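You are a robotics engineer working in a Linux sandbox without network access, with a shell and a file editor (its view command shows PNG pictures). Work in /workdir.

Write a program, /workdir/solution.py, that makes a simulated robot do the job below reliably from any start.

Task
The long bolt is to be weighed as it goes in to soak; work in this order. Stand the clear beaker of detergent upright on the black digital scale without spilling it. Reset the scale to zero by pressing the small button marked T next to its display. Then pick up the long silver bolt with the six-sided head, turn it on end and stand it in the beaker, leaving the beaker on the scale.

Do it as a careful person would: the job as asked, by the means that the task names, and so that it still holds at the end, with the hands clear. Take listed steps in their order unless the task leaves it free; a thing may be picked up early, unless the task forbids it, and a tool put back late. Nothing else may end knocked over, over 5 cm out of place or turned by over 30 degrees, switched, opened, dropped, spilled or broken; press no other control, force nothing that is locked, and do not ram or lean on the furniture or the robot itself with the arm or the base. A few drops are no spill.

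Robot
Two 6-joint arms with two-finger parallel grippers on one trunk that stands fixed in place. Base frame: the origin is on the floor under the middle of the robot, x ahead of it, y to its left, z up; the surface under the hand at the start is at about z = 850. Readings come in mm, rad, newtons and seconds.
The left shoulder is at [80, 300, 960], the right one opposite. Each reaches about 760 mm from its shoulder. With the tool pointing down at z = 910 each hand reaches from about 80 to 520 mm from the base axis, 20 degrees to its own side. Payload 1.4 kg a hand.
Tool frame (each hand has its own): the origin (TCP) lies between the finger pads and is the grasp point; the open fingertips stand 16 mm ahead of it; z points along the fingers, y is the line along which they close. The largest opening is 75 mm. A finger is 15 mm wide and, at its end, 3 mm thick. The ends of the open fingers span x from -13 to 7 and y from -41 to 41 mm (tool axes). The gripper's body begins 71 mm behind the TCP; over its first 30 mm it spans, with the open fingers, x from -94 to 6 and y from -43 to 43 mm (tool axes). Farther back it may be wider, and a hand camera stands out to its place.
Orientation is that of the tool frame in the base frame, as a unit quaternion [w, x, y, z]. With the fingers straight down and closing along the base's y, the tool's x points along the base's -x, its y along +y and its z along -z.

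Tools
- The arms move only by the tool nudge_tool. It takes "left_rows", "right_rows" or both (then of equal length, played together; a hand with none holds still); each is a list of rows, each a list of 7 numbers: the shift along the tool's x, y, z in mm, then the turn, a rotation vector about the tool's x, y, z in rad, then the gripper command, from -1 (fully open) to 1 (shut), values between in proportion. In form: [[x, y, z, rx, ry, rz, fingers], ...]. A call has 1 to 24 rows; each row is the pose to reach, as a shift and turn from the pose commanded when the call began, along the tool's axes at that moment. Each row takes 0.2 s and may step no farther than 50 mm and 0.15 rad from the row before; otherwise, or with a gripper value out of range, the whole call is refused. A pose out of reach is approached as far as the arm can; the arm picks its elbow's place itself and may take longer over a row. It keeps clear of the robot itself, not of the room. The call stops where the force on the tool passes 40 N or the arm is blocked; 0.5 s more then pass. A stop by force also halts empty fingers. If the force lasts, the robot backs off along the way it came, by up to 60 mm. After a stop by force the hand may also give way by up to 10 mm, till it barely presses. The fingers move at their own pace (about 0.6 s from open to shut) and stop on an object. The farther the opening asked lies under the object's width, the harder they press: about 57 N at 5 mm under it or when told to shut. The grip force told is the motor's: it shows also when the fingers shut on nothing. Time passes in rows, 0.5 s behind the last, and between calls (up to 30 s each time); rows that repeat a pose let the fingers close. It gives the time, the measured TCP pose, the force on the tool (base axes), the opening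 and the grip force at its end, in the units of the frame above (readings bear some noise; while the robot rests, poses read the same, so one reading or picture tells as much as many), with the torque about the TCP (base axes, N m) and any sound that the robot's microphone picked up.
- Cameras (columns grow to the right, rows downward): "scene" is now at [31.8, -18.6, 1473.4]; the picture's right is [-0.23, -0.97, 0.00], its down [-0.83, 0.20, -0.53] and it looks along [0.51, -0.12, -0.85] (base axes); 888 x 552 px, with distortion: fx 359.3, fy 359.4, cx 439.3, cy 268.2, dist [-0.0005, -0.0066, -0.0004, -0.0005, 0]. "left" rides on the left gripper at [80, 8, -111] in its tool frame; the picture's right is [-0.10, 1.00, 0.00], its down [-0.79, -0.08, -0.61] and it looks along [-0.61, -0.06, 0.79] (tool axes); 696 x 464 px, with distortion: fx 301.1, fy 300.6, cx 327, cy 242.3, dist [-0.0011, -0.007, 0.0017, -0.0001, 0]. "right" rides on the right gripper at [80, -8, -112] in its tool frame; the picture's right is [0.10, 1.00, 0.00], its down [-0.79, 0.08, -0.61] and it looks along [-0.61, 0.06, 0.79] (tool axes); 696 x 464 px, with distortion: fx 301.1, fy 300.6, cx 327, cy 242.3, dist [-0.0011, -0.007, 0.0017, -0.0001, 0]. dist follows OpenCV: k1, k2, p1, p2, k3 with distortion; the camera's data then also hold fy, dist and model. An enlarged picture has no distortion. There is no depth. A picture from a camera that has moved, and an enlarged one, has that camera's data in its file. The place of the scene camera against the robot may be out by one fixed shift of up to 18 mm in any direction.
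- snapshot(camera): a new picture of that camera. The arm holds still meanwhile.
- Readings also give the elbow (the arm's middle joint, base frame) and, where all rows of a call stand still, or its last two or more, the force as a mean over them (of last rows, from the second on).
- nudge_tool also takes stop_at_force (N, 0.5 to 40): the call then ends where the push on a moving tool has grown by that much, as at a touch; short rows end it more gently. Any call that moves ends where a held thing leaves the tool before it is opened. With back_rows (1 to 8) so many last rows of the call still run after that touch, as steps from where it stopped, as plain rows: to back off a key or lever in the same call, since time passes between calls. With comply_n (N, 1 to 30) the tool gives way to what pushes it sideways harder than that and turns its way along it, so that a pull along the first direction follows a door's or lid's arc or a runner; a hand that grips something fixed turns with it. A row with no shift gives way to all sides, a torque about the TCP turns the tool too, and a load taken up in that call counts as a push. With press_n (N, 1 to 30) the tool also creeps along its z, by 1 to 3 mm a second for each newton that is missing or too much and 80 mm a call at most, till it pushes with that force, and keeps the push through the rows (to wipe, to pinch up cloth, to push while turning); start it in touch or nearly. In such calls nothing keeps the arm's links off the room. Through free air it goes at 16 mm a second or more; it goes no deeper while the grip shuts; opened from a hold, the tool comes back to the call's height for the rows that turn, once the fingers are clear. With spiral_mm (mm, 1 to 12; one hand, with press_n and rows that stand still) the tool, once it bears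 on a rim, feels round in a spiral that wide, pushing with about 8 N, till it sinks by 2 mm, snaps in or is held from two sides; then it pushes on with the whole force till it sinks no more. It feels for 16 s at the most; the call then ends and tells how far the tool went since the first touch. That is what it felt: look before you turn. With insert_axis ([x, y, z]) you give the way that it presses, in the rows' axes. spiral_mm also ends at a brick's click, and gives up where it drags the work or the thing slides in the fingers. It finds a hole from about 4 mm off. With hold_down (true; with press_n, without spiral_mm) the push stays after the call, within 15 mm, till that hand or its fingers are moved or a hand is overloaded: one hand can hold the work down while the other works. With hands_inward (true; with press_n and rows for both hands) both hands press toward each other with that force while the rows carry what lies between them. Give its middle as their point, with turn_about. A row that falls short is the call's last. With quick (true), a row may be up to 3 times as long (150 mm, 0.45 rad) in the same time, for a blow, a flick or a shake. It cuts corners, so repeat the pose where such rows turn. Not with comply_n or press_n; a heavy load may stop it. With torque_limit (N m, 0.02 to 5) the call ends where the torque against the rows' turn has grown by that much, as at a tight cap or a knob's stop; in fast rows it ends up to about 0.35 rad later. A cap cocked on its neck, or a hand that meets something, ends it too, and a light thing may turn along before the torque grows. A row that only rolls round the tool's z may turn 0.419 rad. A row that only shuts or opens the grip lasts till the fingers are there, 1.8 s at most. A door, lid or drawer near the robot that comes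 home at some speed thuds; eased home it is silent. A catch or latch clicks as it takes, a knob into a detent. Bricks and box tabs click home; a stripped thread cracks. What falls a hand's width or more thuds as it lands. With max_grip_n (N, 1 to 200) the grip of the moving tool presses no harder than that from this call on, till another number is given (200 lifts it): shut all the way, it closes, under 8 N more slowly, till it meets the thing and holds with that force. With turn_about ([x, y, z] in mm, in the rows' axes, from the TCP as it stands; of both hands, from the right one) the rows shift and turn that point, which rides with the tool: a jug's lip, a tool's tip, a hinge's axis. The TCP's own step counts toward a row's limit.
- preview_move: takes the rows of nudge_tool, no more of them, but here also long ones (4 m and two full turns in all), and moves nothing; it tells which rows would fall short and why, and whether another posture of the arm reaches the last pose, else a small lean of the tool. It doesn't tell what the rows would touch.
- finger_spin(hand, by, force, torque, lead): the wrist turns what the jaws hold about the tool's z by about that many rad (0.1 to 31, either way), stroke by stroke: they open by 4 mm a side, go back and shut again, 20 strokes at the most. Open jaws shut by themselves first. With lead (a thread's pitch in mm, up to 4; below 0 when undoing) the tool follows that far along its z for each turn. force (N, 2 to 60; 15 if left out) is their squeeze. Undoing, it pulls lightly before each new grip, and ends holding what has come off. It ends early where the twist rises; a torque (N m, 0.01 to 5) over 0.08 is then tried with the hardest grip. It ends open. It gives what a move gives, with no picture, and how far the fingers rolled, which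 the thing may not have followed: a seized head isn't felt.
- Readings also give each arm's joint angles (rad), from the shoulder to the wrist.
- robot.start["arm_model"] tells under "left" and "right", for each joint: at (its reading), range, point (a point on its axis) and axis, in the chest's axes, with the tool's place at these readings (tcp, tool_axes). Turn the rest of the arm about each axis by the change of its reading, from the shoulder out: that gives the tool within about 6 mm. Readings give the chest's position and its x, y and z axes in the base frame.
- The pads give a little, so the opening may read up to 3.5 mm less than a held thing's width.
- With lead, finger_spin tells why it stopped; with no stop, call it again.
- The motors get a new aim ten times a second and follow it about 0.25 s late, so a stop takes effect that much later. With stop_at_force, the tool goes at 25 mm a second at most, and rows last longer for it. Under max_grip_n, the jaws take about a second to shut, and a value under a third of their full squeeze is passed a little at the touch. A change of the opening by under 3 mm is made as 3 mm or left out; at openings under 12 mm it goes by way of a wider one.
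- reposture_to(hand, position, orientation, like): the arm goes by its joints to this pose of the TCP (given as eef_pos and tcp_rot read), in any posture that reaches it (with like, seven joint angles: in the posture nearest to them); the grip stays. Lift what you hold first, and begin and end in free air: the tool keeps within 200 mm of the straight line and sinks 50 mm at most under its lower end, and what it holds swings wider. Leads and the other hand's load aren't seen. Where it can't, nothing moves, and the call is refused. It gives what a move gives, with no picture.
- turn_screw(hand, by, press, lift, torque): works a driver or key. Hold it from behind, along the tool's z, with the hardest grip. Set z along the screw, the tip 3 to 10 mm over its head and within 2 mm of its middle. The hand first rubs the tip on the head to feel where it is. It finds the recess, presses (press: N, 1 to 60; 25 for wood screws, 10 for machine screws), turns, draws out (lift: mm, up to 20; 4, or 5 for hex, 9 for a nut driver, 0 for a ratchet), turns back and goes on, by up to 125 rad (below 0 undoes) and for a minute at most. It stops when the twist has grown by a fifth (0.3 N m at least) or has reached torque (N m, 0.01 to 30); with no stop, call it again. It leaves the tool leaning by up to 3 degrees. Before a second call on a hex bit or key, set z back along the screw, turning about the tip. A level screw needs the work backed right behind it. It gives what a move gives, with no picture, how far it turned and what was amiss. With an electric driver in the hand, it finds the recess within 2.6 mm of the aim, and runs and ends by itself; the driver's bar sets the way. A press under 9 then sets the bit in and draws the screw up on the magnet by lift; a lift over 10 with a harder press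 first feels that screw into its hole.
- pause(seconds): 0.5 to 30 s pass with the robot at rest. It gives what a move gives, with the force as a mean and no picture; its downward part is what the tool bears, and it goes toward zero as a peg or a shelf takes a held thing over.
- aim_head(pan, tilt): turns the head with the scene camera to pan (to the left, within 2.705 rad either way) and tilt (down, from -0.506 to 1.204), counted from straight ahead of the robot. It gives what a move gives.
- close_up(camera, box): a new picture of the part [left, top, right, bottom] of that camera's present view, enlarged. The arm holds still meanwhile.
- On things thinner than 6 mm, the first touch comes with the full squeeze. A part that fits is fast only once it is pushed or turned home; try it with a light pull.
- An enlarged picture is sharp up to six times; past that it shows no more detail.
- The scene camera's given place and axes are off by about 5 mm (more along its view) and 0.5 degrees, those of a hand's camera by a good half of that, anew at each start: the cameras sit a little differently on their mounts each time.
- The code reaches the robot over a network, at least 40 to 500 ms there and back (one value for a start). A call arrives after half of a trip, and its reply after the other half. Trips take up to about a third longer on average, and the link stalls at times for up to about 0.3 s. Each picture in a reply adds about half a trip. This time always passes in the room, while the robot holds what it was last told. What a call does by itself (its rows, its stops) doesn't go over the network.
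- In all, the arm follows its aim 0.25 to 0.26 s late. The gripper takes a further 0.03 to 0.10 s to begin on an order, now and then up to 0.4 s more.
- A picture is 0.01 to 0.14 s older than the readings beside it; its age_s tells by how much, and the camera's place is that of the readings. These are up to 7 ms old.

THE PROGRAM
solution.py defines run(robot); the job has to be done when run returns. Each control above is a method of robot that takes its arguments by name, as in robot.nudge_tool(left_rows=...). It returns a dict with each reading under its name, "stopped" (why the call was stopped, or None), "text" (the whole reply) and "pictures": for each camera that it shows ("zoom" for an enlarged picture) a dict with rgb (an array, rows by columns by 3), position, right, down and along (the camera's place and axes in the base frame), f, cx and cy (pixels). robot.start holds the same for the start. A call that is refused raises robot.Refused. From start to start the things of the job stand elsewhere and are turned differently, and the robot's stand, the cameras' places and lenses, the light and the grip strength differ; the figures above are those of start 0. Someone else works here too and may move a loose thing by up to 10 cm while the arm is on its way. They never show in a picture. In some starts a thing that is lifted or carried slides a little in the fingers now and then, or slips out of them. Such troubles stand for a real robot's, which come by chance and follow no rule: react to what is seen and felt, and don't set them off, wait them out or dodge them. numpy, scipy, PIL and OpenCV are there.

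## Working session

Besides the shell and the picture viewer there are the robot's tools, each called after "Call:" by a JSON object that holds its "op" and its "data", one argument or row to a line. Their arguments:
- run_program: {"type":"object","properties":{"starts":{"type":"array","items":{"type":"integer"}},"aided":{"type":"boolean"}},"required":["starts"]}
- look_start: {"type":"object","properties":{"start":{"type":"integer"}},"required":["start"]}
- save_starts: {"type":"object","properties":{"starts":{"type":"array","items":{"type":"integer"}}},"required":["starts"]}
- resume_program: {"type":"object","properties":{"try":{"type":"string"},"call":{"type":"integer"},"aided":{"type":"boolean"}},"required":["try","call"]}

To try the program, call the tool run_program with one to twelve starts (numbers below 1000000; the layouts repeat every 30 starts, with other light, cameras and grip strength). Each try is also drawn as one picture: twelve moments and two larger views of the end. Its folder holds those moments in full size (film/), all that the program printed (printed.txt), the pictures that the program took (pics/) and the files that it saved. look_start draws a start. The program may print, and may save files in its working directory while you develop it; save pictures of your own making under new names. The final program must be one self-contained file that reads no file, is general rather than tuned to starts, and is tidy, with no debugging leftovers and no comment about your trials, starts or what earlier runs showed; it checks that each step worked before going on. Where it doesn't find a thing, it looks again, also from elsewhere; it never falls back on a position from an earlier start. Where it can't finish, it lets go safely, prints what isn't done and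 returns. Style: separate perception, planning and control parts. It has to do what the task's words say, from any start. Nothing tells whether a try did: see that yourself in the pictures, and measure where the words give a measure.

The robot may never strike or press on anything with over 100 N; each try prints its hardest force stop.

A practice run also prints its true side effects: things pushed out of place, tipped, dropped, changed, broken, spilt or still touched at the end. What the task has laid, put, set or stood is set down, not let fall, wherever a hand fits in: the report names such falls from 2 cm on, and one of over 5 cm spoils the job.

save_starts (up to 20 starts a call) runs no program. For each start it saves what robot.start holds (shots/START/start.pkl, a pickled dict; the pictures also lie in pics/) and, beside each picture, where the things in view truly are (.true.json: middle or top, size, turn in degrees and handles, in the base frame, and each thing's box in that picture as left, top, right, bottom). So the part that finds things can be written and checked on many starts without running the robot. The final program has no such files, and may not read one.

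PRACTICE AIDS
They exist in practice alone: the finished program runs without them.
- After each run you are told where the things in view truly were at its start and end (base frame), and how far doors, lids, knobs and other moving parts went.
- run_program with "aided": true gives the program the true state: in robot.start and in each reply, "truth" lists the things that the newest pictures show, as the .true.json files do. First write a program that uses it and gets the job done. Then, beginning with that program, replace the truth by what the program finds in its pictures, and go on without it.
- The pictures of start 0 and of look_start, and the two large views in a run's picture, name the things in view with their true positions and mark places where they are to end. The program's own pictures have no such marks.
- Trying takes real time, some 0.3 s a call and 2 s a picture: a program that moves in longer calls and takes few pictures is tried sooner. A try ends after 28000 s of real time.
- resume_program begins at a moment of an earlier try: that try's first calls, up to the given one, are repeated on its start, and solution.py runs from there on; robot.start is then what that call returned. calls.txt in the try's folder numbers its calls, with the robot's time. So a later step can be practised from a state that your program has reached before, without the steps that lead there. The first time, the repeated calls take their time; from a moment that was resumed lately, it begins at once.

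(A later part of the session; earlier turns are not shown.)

```bash
cd /workdir && cat solution.py | sed -n 1,520p
```

```text
"""Stand the beaker on the scale, tare the scale, then stand the long bolt in the beaker.

Lengths are in mm and angles in rad, in the robot's base frame unless said otherwise.
Parts: geometry, perception (pictures to places), planning (places to poses), control (arms,
cameras and the steps of the job).
"""
import itertools
from dataclasses import dataclass, replace

import cv2
import numpy as np
from scipy import ndimage
from scipy.optimize import least_squares
from scipy.spatial import cKDTree
from scipy.spatial.transform import Rotation

# The bench and its studded mat.
BENCH = 850.0
WORK_AREA = (230.0, 900.0, -470.0, 480.0)       # x from, x to, y from, y to
STUD_PITCH = np.array([26.7, 27.0])
STUD_RADIUS = 10.1

# The beaker.
BEAKER_HEIGHT = 95.0
BEAKER_RADIUS = 34.0
BEAKER_FLOOR = 3.0
LIQUID_RADIUS = 34.0
LIQUID_SPAN = (1.5, 19.0)                       # above the beaker's foot

# The scale.
SCALE_HEIGHT = 18.0
SCALE_SPAN = np.array([[-128.0, -85.0], [92.0, 85.0]])      # depth and width from the pan's middle
DISPLAY_SIZE = np.array([60.0, 22.0])
BUTTON_ASIDE = 55.0                             # from the display's middle
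BUTTON_RISE = 3.0
PAN_BEHIND = 104.0                              # from the display's middle
PAN_HALF = np.array([70.0, 73.0])               # depth, width

# The bolt.
BOLT_LENGTH = 124.0
BOLT_RADIUS = 4.0
BOLT_HEAD_RADIUS = 7.0
BOLT_HEAD_HEIGHT = 5.5
BOLT_AXIS_HEIGHT = 5.0

# The hand, in the tool frame.
FINGER_CORNERS = np.array([[5.0, 0.0, 16.0], [-4.0, 0.0, 16.0]])
FINGER_APEX = np.array([5.5, 40.1, 16.0])       # of the open finger, as the hand camera sees it
CAMERA_CORNERS = np.array([[101.0, 0.0, -133.0], [90.0, 0.0, -103.0]])
HAND_HULL = np.array([*itertools.product((-94, -44, 6), (-43, 0, 43), (-71, -110)),
                      *itertools.product((-85, -44, 0), (-40, 40), (-170,)),
                      *itertools.product((55, 95), (-30, 30), (-105, -135))], float)
FULL_OPENING = 75.0

UP = np.array([0.0, 0.0, 1.0])


# ---------------------------------------------------------------------------------------------
# Geometry
# ---------------------------------------------------------------------------------------------

def norm(v):
    return float(np.linalg.norm(v))


def unit(v):
    return np.asarray(v, float) / norm(v)


def level(v):
    """The horizontal part of a vector."""
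    return np.array([v[0], v[1], 0.0])


def at_height(point, z):
    return np.array([point[0], point[1], z])


def heading(angle):
    return np.array([np.cos(angle), np.sin(angle), 0.0])


def bearing(v):
    return float(np.arctan2(v[1], v[0]))


def wrap(angle):
    return (angle + np.pi) % (2 * np.pi) - np.pi


def turn(rotation_vector):
    return Rotation.from_rotvec(rotation_vector).as_matrix()


def rotvec(matrix):
    return Rotation.from_matrix(matrix).as_rotvec()


def attitude(yaw, pitch):
    """Tool axes with the fingers closing horizontally, raised by pitch from straight down."""
    return turn([0, 0, yaw]) @ turn([0, np.pi - pitch, 0])


@dataclass
class Pose:
    pos: np.ndarray
    rot: np.ndarray

    def shifted(self, shift):
        return Pose(self.pos + shift, self.rot)

    def to_base(self, points):
        return self.pos + np.asarray(points) @ self.rot.T

    def to_local(self, points):
        return (np.asarray(points) - self.pos) @ self.rot

    def toward(self, other, share):
        swing = turn(share * rotvec(other.rot @ self.rot.T))
        return Pose(self.pos + share * (other.pos - self.pos), swing @ self.rot)


# ---------------------------------------------------------------------------------------------
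# Perception
# ---------------------------------------------------------------------------------------------

@dataclass
class View:
    """A picture with its camera's pose (axes: right, down, along) and lens."""
    rgb: np.ndarray
    pose: Pose
    focal: np.ndarray
    centre: np.ndarray
    dist: np.ndarray

    @staticmethod
    def of(picture):
        axes = np.array([picture['right'], picture['down'], picture['along']], float).T
        return View(np.asarray(picture['rgb'], np.float32),
                    Pose(np.array(picture['position'], float), turn(rotvec(axes))),
                    np.array([picture['f'], picture.get('fy', picture['f'])]),
                    np.array([picture['cx'], picture['cy']]),
                    np.array(picture.get('dist', np.zeros(5)), float))

    @property
    def size(self):
        return np.array(self.rgb.shape[1::-1])

    def project(self, points):
        """Pixels of points; those behind the camera land far outside the picture."""
        local = self.pose.to_local(points)
        depth = local[..., 2:]
        xy = np.where(depth > 1.0, local[..., :2] / np.maximum(depth, 1.0), 9.0)
        r2 = np.minimum((xy ** 2).sum(-1, keepdims=True), 3.0)
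        k1, k2, p1, p2 = self.dist[:4]
        skew = np.array([p2, p1])
        xy = xy * (1 + k1 * r2 + k2 * r2 ** 2 + 2 * (xy @ skew)[..., None]) + r2 * skew
        return xy * self.focal + self.centre

    def rays(self, pixels):
        plain = (np.reshape(pixels, (-1, 1, 2)) - self.centre) / self.focal
        xy = cv2.undistortPoints(plain, np.eye(3), self.dist).reshape(-1, 2)
        return np.c_[xy, np.ones(len(xy))] @ self.pose.rot.T

    def on_level(self, pixels, z):
        rays = self.rays(pixels)
        return self.pose.pos + rays * ((z - self.pose.pos[2]) / rays[:, 2:])

    def shows(self, pixels):
        return np.all((pixels >= 1) & (pixels <= self.size - 2), axis=-1)

    def rescaled(self, point, factor):
        """The point on the same line of sight, factor times as far away."""
        return self.pose.pos + factor * (point - self.pose.pos)


class Patch:
    """A view resampled on a flat rectangle: rows run along one axis, columns along the other."""

    def __init__(self, view, middle, half, step, axes=np.eye(3)[:2]):
        self.middle, self.step, self.axes = np.asarray(middle, float), step, np.asarray(axes)
        self.half = np.round(np.broadcast_to(half, 2) / step).astype(int)
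        cells = np.moveaxis(np.indices(2 * self.half + 1), 0, -1)
        pixels = view.project(self.point(cells)).astype(np.float32)
        self.seen = view.shows(pixels)
        rgb = view.rgb
        shrink = norm(np.diff(view.project(self.point([self.half, self.half + 1])), axis=0))
        if 2.5 < shrink < 20:
            rgb = cv2.GaussianBlur(rgb, (0, 0), shrink / 4)
        self.rgb = cv2.remap(rgb, pixels, None, cv2.INTER_LINEAR, borderMode=cv2.BORDER_REPLICATE)
        self.grey = self.rgb.mean(2)
        self.white = self.rgb.min(2)        # high on bare metal, low on wood and other colours

    @staticmethod
    def of_work_area(view, z, step):
        x0, x1, y0, y1 = WORK_AREA
        return Patch(view, [(x0 + x1) / 2, (y0 + y1) / 2, z], [(x1 - x0) / 2, (y1 - y0) / 2], step)

    def point(self, cells):
        return self.middle + ((np.asarray(cells) - self.half) * self.step) @ self.axes


def disc(radius):
    rows, columns = np.ogrid[-int(radius):int(radius) + 1, -int(radius):int(radius) + 1]
    return (rows ** 2 + columns ** 2 <= radius ** 2).astype(np.uint8)


def sample(image, pixels):
    """The values of an image at pixels (column, row)."""
    return ndimage.map_coordinates(image.T, np.moveaxis(pixels, -1, 0), order=1, mode='nearest')


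def blobs(mask, smallest):
    """The cells (row, column) of each connected part of a mask with enough of them."""
    labels, _ = ndimage.label(mask, np.ones((3, 3)))
    found = []
    for number, box in enumerate(ndimage.find_objects(labels), 1):
        cells = np.argwhere(labels[box] == number)
        if len(cells) >= smallest:
            found.append(cells + [box[0].start, box[1].start])
    return found


def summits(score, spacing, least):
    """Cells of the local maxima of a score that exceed least, highest first."""
    cells = np.argwhere((score == ndimage.maximum_filter(score, spacing)) & (score > least))
    return sorted(map(tuple, cells), key=lambda cell: -score[cell])


# --- Calibration: the mat's studs tell how a camera really lies, the fingers how it is mounted.

def find_studs(view, middle, half):
    """Pixels of the middles of the studs round a place on the mat."""
    patch = Patch(view, at_height(middle, BENCH), half, 0.8)
    shade = cv2.GaussianBlur(np.log(patch.grey + 10), (0, 0), 0.8)
    edge = cv2.Sobel(shade, cv2.CV_32F, 0, 1) + 1j * cv2.Sobel(shade, cv2.CV_32F, 1, 0)
    strength = np.abs(edge) + 1e-6
    cap = np.percentile(strength[patch.seen], 85) if patch.seen.any() else 0.0
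    edge = (edge / strength) ** 2 * np.minimum(strength, cap) * patch.seen
    rows, columns = np.mgrid[-18:19, -18:19]
    offset = rows + 1j * columns
    ring = np.exp(-(np.abs(offset) - STUD_RADIUS / patch.step) ** 2 / 4.5 + 2j * np.angle(offset))
    score = sum(cv2.filter2D(part(edge).astype(np.float32), -1, part(ring))
                for part in (np.real, np.imag))
    peaks = (score == cv2.dilate(score, disc(10))) & (score > 0.4 * score.max())
    cells = np.argwhere(peaks & ndimage.binary_erosion(patch.seen, iterations=10)).astype(float)
    for axis, step in enumerate(np.eye(2)):
        before, here, after = (score[tuple((cells + k * step).round().astype(int).T)]
                               for k in (-1, 0, 1))
        cells[:, axis] += np.clip((before - after) / (2 * (before + after) - 4 * here - 1e-6),
                                  -0.49, 0.49)
    return view.project(patch.point(cells))


def grid_phase(places, mat_heading):
    """Mean phasor of places against the stud grid, per grid axis; its size is 1 on a true grid."""
    along = places @ turn([0, 0, mat_heading])[:, :2]
    return np.exp(2j * np.pi * along / STUD_PITCH).mean(-2)


def find_mat_heading(view, middle):
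    """The turn of the stud grid; one within the camera's own error counts as none."""
    studs = find_studs(view, middle, 110)
    if len(studs) < 20:
        return None
    places = view.on_level(studs, BENCH)
    angle = max(np.radians(np.arange(-45, 45, 0.1)),
                key=lambda angle: np.abs(grid_phase(places, angle)).sum())
    return angle if abs(angle) > np.radians(2.5) else 0.0


def level_camera(view, middle, half, mat_heading, tilt, rise):
    """The turn and the rise of the camera (up to about tilt and rise) that square the stud grid."""
    studs = find_studs(view, middle, half)
    if len(studs) < 25:
        return None
    rays = view.rays(studs)

    def places(change):
        turned = rays @ turn(change[:3]).T
        return turned * ((BENCH - view.pose.pos[2] - change[3]) / turned[:, 2:])

    tilts = np.linspace(-tilt, tilt, 9)
    change = np.array(max(itertools.product(tilts, tilts, tilts, np.linspace(-rise, rise, 7)),
                          key=lambda c: np.abs(grid_phase(places(c), mat_heading)).sum()))
    change = np.r_[change, np.angle(grid_phase(places(change), mat_heading)) / (2 * np.pi)]

    def misfit(c):
        steps = places(c) @ turn([0, 0, mat_heading])[:, :2] / STUD_PITCH - c[4:]
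        return (steps - np.round(steps)) * STUD_PITCH

    for softness in (2.5, 0.7):
        change = least_squares(lambda c: misfit(c).ravel(), change, loss='cauchy', f_scale=softness,
                               x_scale=[0.01, 0.01, 0.01, 2, 0.05, 0.05]).x
    agree = np.linalg.norm(misfit(change), axis=1) < 1.5
    if agree.sum() < max(25, 0.45 * len(studs)) or abs(change[3]) > 1.5 * rise:
        return None
    return turn(change[:3]), float(change[3])


def find_mount_error(view, tool):
    """How far the hand camera sits from its given place (tool axes), from the open fingertips
    seen dark against a bright background."""
    grey = cv2.GaussianBlur(view.rgb.mean(2), (0, 0), 1.0)
    dark = grey < 0.55 * np.median(grey[:len(grey) // 3])
    grain = view.focal[0] / 150.0
    lines, sides = [], []
    for apex in (FINGER_APEX, FINGER_APEX * [1, -1, 1]):
        expected = view.project(tool.to_base(apex))
        window = np.abs(np.moveaxis(np.indices(dark.shape), 0, -1) - expected[::-1]).max(-1)
        fingers = blobs(dark & (window < 14 * grain), 15 * grain ** 2)
        if len(fingers) != 1:
            return None
        top = fingers[0][:, 0].min()
        column = fingers[0][fingers[0][:, 0] <= top + 0.6 * grain, 1].mean()
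        ray = unit(view.rays([column, top])[0] @ tool.rot)
        across = np.eye(3) - np.outer(ray, ray)
        lines.append(across)
        sides.append(across @ (apex - tool.to_local(view.pose.pos)))
    error = np.linalg.lstsq(np.vstack(lines), np.concatenate(sides), rcond=None)[0]
    return error if norm(error) < 12 else None


# --- The beaker is found by its blue detergent. Its place is the middle of its foot.

def blueness(rgb):
    logs = np.log(rgb + 12)
    return logs[..., 2] - (logs[..., 0] + logs[..., 1]) / 2


def search_beakers(view):
    """Roughly where the lines of sight through round blue things meet the bench, best first."""
    patch = Patch.of_work_area(view, BENCH + np.mean(LIQUID_SPAN), 2.0)
    blue = cv2.morphologyEx(cv2.GaussianBlur(blueness(patch.rgb), (0, 0), 0.8), cv2.MORPH_CLOSE,
                            disc(5))
    blue = np.clip(blue - np.median(blue[patch.seen]), 0, 0.35) * patch.seen
    core, around = (cv2.filter2D(blue, -1, disc(r) / disc(r).sum()) for r in (14, 32))
    return [at_height(patch.point(cell), BENCH) for cell in summits(core - around, 40, 0.04)[:4]]


def liquid_outline(view, foot):
    """Points round the blue body as a view shows it, from the foot. Seen flat, its surface
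    mirrors the room, so that only its near wall is blue."""
    sight = view.pose.pos - foot
    near = np.arccos(LIQUID_RADIUS / max(norm(level(sight)), 1.1 * LIQUID_RADIUS))
    upper = np.linspace(near, -near if unit(sight)[2] < 0.45 else 2 * np.pi - near, 20)
    angles = bearing(sight) + np.r_[np.linspace(-near, near, 28), [near] * 8, upper, [-near] * 8]
    wall = np.linspace(*LIQUID_SPAN, 10)
    heights = np.r_[[wall[0]] * 28, wall[1:-1], [wall[-1]] * 20, wall[-2:0:-1]]
    return np.c_[LIQUID_RADIUS * np.cos(angles), LIQUID_RADIUS * np.sin(angles), heights]


def fit_beaker(view, guess, freedom):
    """The beaker's foot from the outline of the detergent. It is sought round a guess, up to as
    far as each of the vectors in freedom leads, either way."""
    outline = liquid_outline(view, guess)
    pixels = view.project(guess + outline)
    tangents = np.roll(pixels, -1, 0) - np.roll(pixels, 1, 0)
    inward = tangents[:, ::-1] * [1, -1] / np.linalg.norm(tangents, axis=1, keepdims=True)
    inward *= np.sign(((pixels.mean(0) - pixels) * inward).sum())
    grain = view.focal[0] / norm(guess - view.pose.pos)      # pixels to the mm
    spans = np.linalg.norm(freedom, axis=1)
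    axes, foot, score = np.array(freedom) / spans[:, None], guess, 0.0
    for step in (2.0, 0.7):
        blue = blueness(cv2.GaussianBlur(view.rgb, (0, 0), 0.5 * step * grain))
        steps = np.meshgrid(*(np.arange(-span, span + step / 2, step) for span in spans))
        feet = foot + np.stack(steps, -1).reshape(-1, len(axes)) @ axes
        pixels = view.project(feet[:, None] + outline)
        probe = (step + 0.5) * grain * inward
        contrast = sample(blue, pixels + probe) - sample(blue, pixels - probe)
        shown = view.shows(pixels)
        scores = (np.tanh(contrast / 0.12) * shown).sum(1) / np.maximum(shown.sum(1), 32)
        foot, score = feet[scores.argmax()], max(score, scores.max())
        spans = np.full(len(axes), 2.8)
    return foot if score > 0.35 else None


# --- The scale is found by its bright display and the T beside it.

@dataclass
class Scale:
    display: np.ndarray
    button: np.ndarray      # middle of its top
    right: np.ndarray       # along the display, toward the button
    zero: bool = None       # whether it reads zero, if that is known

    @property
    def back(self):
        return np.cross(self.right, -UP)

    @property
    def pan(self):
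        return self.display + PAN_BEHIND * self.back

    def on_pan(self, point):
        """Depth and width coordinates of a point from the middle of the pan."""
        return (point - self.pan) @ np.array([self.back, self.right]).T

    def pan_point(self, depth, width):
        return self.pan + depth * self.back + width * self.right

    def carries(self, foot):
        """Whether a beaker with its foot there stands on the pan."""
        return bool(np.all(np.abs(self.on_pan(foot)) < PAN_HALF - BEAKER_RADIUS + 8))

    def covers(self, points, margin=0.0):
        """Whether points lie over the scale, or within margin of it."""
        places, (low, high) = self.on_pan(points), SCALE_SPAN
        return np.all((places > low - margin) & (places < high + margin), axis=-1)

    def supported(self, view, point):
        """A point that was taken to rest on the bench, raised along its line of sight onto the
        scale if that is where the line ends."""
        raised = view.on_level(view.project(point), point[2] + SCALE_HEIGHT)[0]
        return raised if self.covers(raised) else point


def display_outlines(patch):
    """Middle and long axis of each bright rectangle that is shaped like the display."""
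    grey = cv2.GaussianBlur(patch.grey, (0, 0), 0.6)
    ground = np.median(grey[patch.seen])
    brightest = cv2.dilate(grey, np.ones((int(16 / patch.step),) * 2))
    bright = (grey > (ground + brightest) / 2) & (brightest > 1.5 * ground) & patch.seen
    for cells in blobs(bright, 0.4 * DISPLAY_SIZE.prod() / patch.step ** 2):
        middle, sides, angle = cv2.minAreaRect(cells.astype(np.float32))
        sides = (np.array(sides) + 0.5) * patch.step
        angle = np.radians(angle) + (np.pi / 2 if sides[1] > sides[0] else 0)
        filled = len(cells) * patch.step ** 2 / sides.prod()
        if np.all(np.abs(np.sort(sides)[::-1] / DISPLAY_SIZE - 1) < 0.25) and filled > 0.55:
            yield patch.point(middle), heading(angle)[:2] @ patch.axes


def find_t_mark(view, expected, right):
    """The middle of the white T on the dark button near an expected place."""
    patch = Patch(view, expected, 14, 0.2, [np.cross(UP, right), right])
    grey = cv2.GaussianBlur(patch.grey, (0, 0), 1.0)
    ground, top = np.median(grey), grey.max()
    if top < 1.4 * ground:
        return None
    for cells in sorted(blobs(grey > (ground + top) / 2, 150), key=len, reverse=True):
        low, high = cells.min(0), cells.max(0)
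        span = (high - low) * patch.step
        if np.all((span > 4) & (span < 12)) and patch.seen[tuple(cells.T)].all():
            return patch.point((low + high) / 2)
    return None


def find_scale(view, near, free_height=False):
    """The scale whose display lies near a point. With free_height its distance comes from its
    apparent size, else its display is taken to lie as high as that point."""
    patch = Patch(view, near, 90, 0.3)
    if patch.seen.mean() < 0.05:
        return None
    for display, axis in display_outlines(patch):
        for right in (axis, -axis):
            button = find_t_mark(view, display + BUTTON_ASIDE * right + BUTTON_RISE * UP, right)
            if button is None:
                continue
            apart = level(button - display)
            factor = BUTTON_ASIDE / norm(apart) if free_height else 1.0
            return Scale(view.rescaled(display, factor), view.rescaled(button, factor), right)
    return None


def reads_zero(view, scale):
    """Whether the display shows just a 0 before its unit; None if it cannot be read."""
    patch = Patch(view, scale.display, DISPLAY_SIZE[::-1] / 2 - 1.2, 0.15,
                  [-scale.back, scale.right])
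    paper, ink = np.percentile(patch.grey, [70, 1])
    written = patch.grey < (paper + ink) / 2
    glyphs = sorted(blobs(written, 8 / patch.step ** 2), key=lambda cells: cells[:, 1].mean())
    if len(glyphs) < 2 or ink > 0.7 * paper or not patch.seen.all():
        return None
    digit = np.zeros(written.shape, bool)
    digit[tuple(glyphs[0].T)] = True
    holes = blobs(ndimage.binary_fill_holes(digit) & ~digit, 20)
    return bool(len(glyphs) == 2 and len(holes) == 1
                and np.ptp(holes[0][:, 0]) > 0.5 * np.ptp(glyphs[0][:, 0]))


# --- The bolt is found as a bright bar of its own width and length.

@dataclass
class Bolt:
    head: np.ndarray        # the two ends of its axis
    tip: np.ndarray

    @property
    def middle(self):
        return (self.head + self.tip) / 2

    @property
    def axis(self):
        return unit(self.tip - self.head)


def search_bolts(patch):
    """Middles and directions of the most bolt-like bars in a patch, best first."""
    shade = np.log(patch.white + 10)
    shade = cv2.morphologyEx(shade, cv2.MORPH_TOPHAT, disc(9 / patch.step))
    shade = np.minimum(cv2.morphologyEx(shade, cv2.MORPH_OPEN, disc(1.6 / patch.step)), 0.6)
    shade = (shade * patch.seen).astype(np.float32)
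    size = int(0.7 * BOLT_LENGTH / patch.step)
    cells = np.moveaxis(np.mgrid[-size:size + 1, -size:size + 1], 0, -1) * patch.step
    best, best_angle = np.zeros(shade.shape), np.zeros(shade.shape)
    for angle in np.arange(0, np.pi, np.pi / 60):
        along = np.abs(cells @ heading(angle)[:2])
        across = np.abs(cells @ heading(angle + np.pi / 2)[:2])
        bar = (along < BOLT_LENGTH / 2) & (across < BOLT_RADIUS - 1)
        sides = (along < BOLT_LENGTH / 2) & (across > 7) & (across < 14)
        beyond = (along > BOLT_LENGTH / 2 + 3) & (along < BOLT_LENGTH / 2 + 20) & (across < 4)
        kernel = bar / bar.sum() - sides / sides.sum() - 0.5 * beyond / beyond.sum()
        score = cv2.filter2D(shade, -1, kernel, borderType=cv2.BORDER_CONSTANT)
        best_angle[score > best] = angle
        best = np.maximum(best, score)
    peaks = summits(best, int(50 / patch.step), 0.15)[:6]
    return [(patch.point(cell), heading(best_angle[cell])[:2] @ patch.axes) for cell in peaks]


def fit_bolt(view, middle, axis, scale):
```

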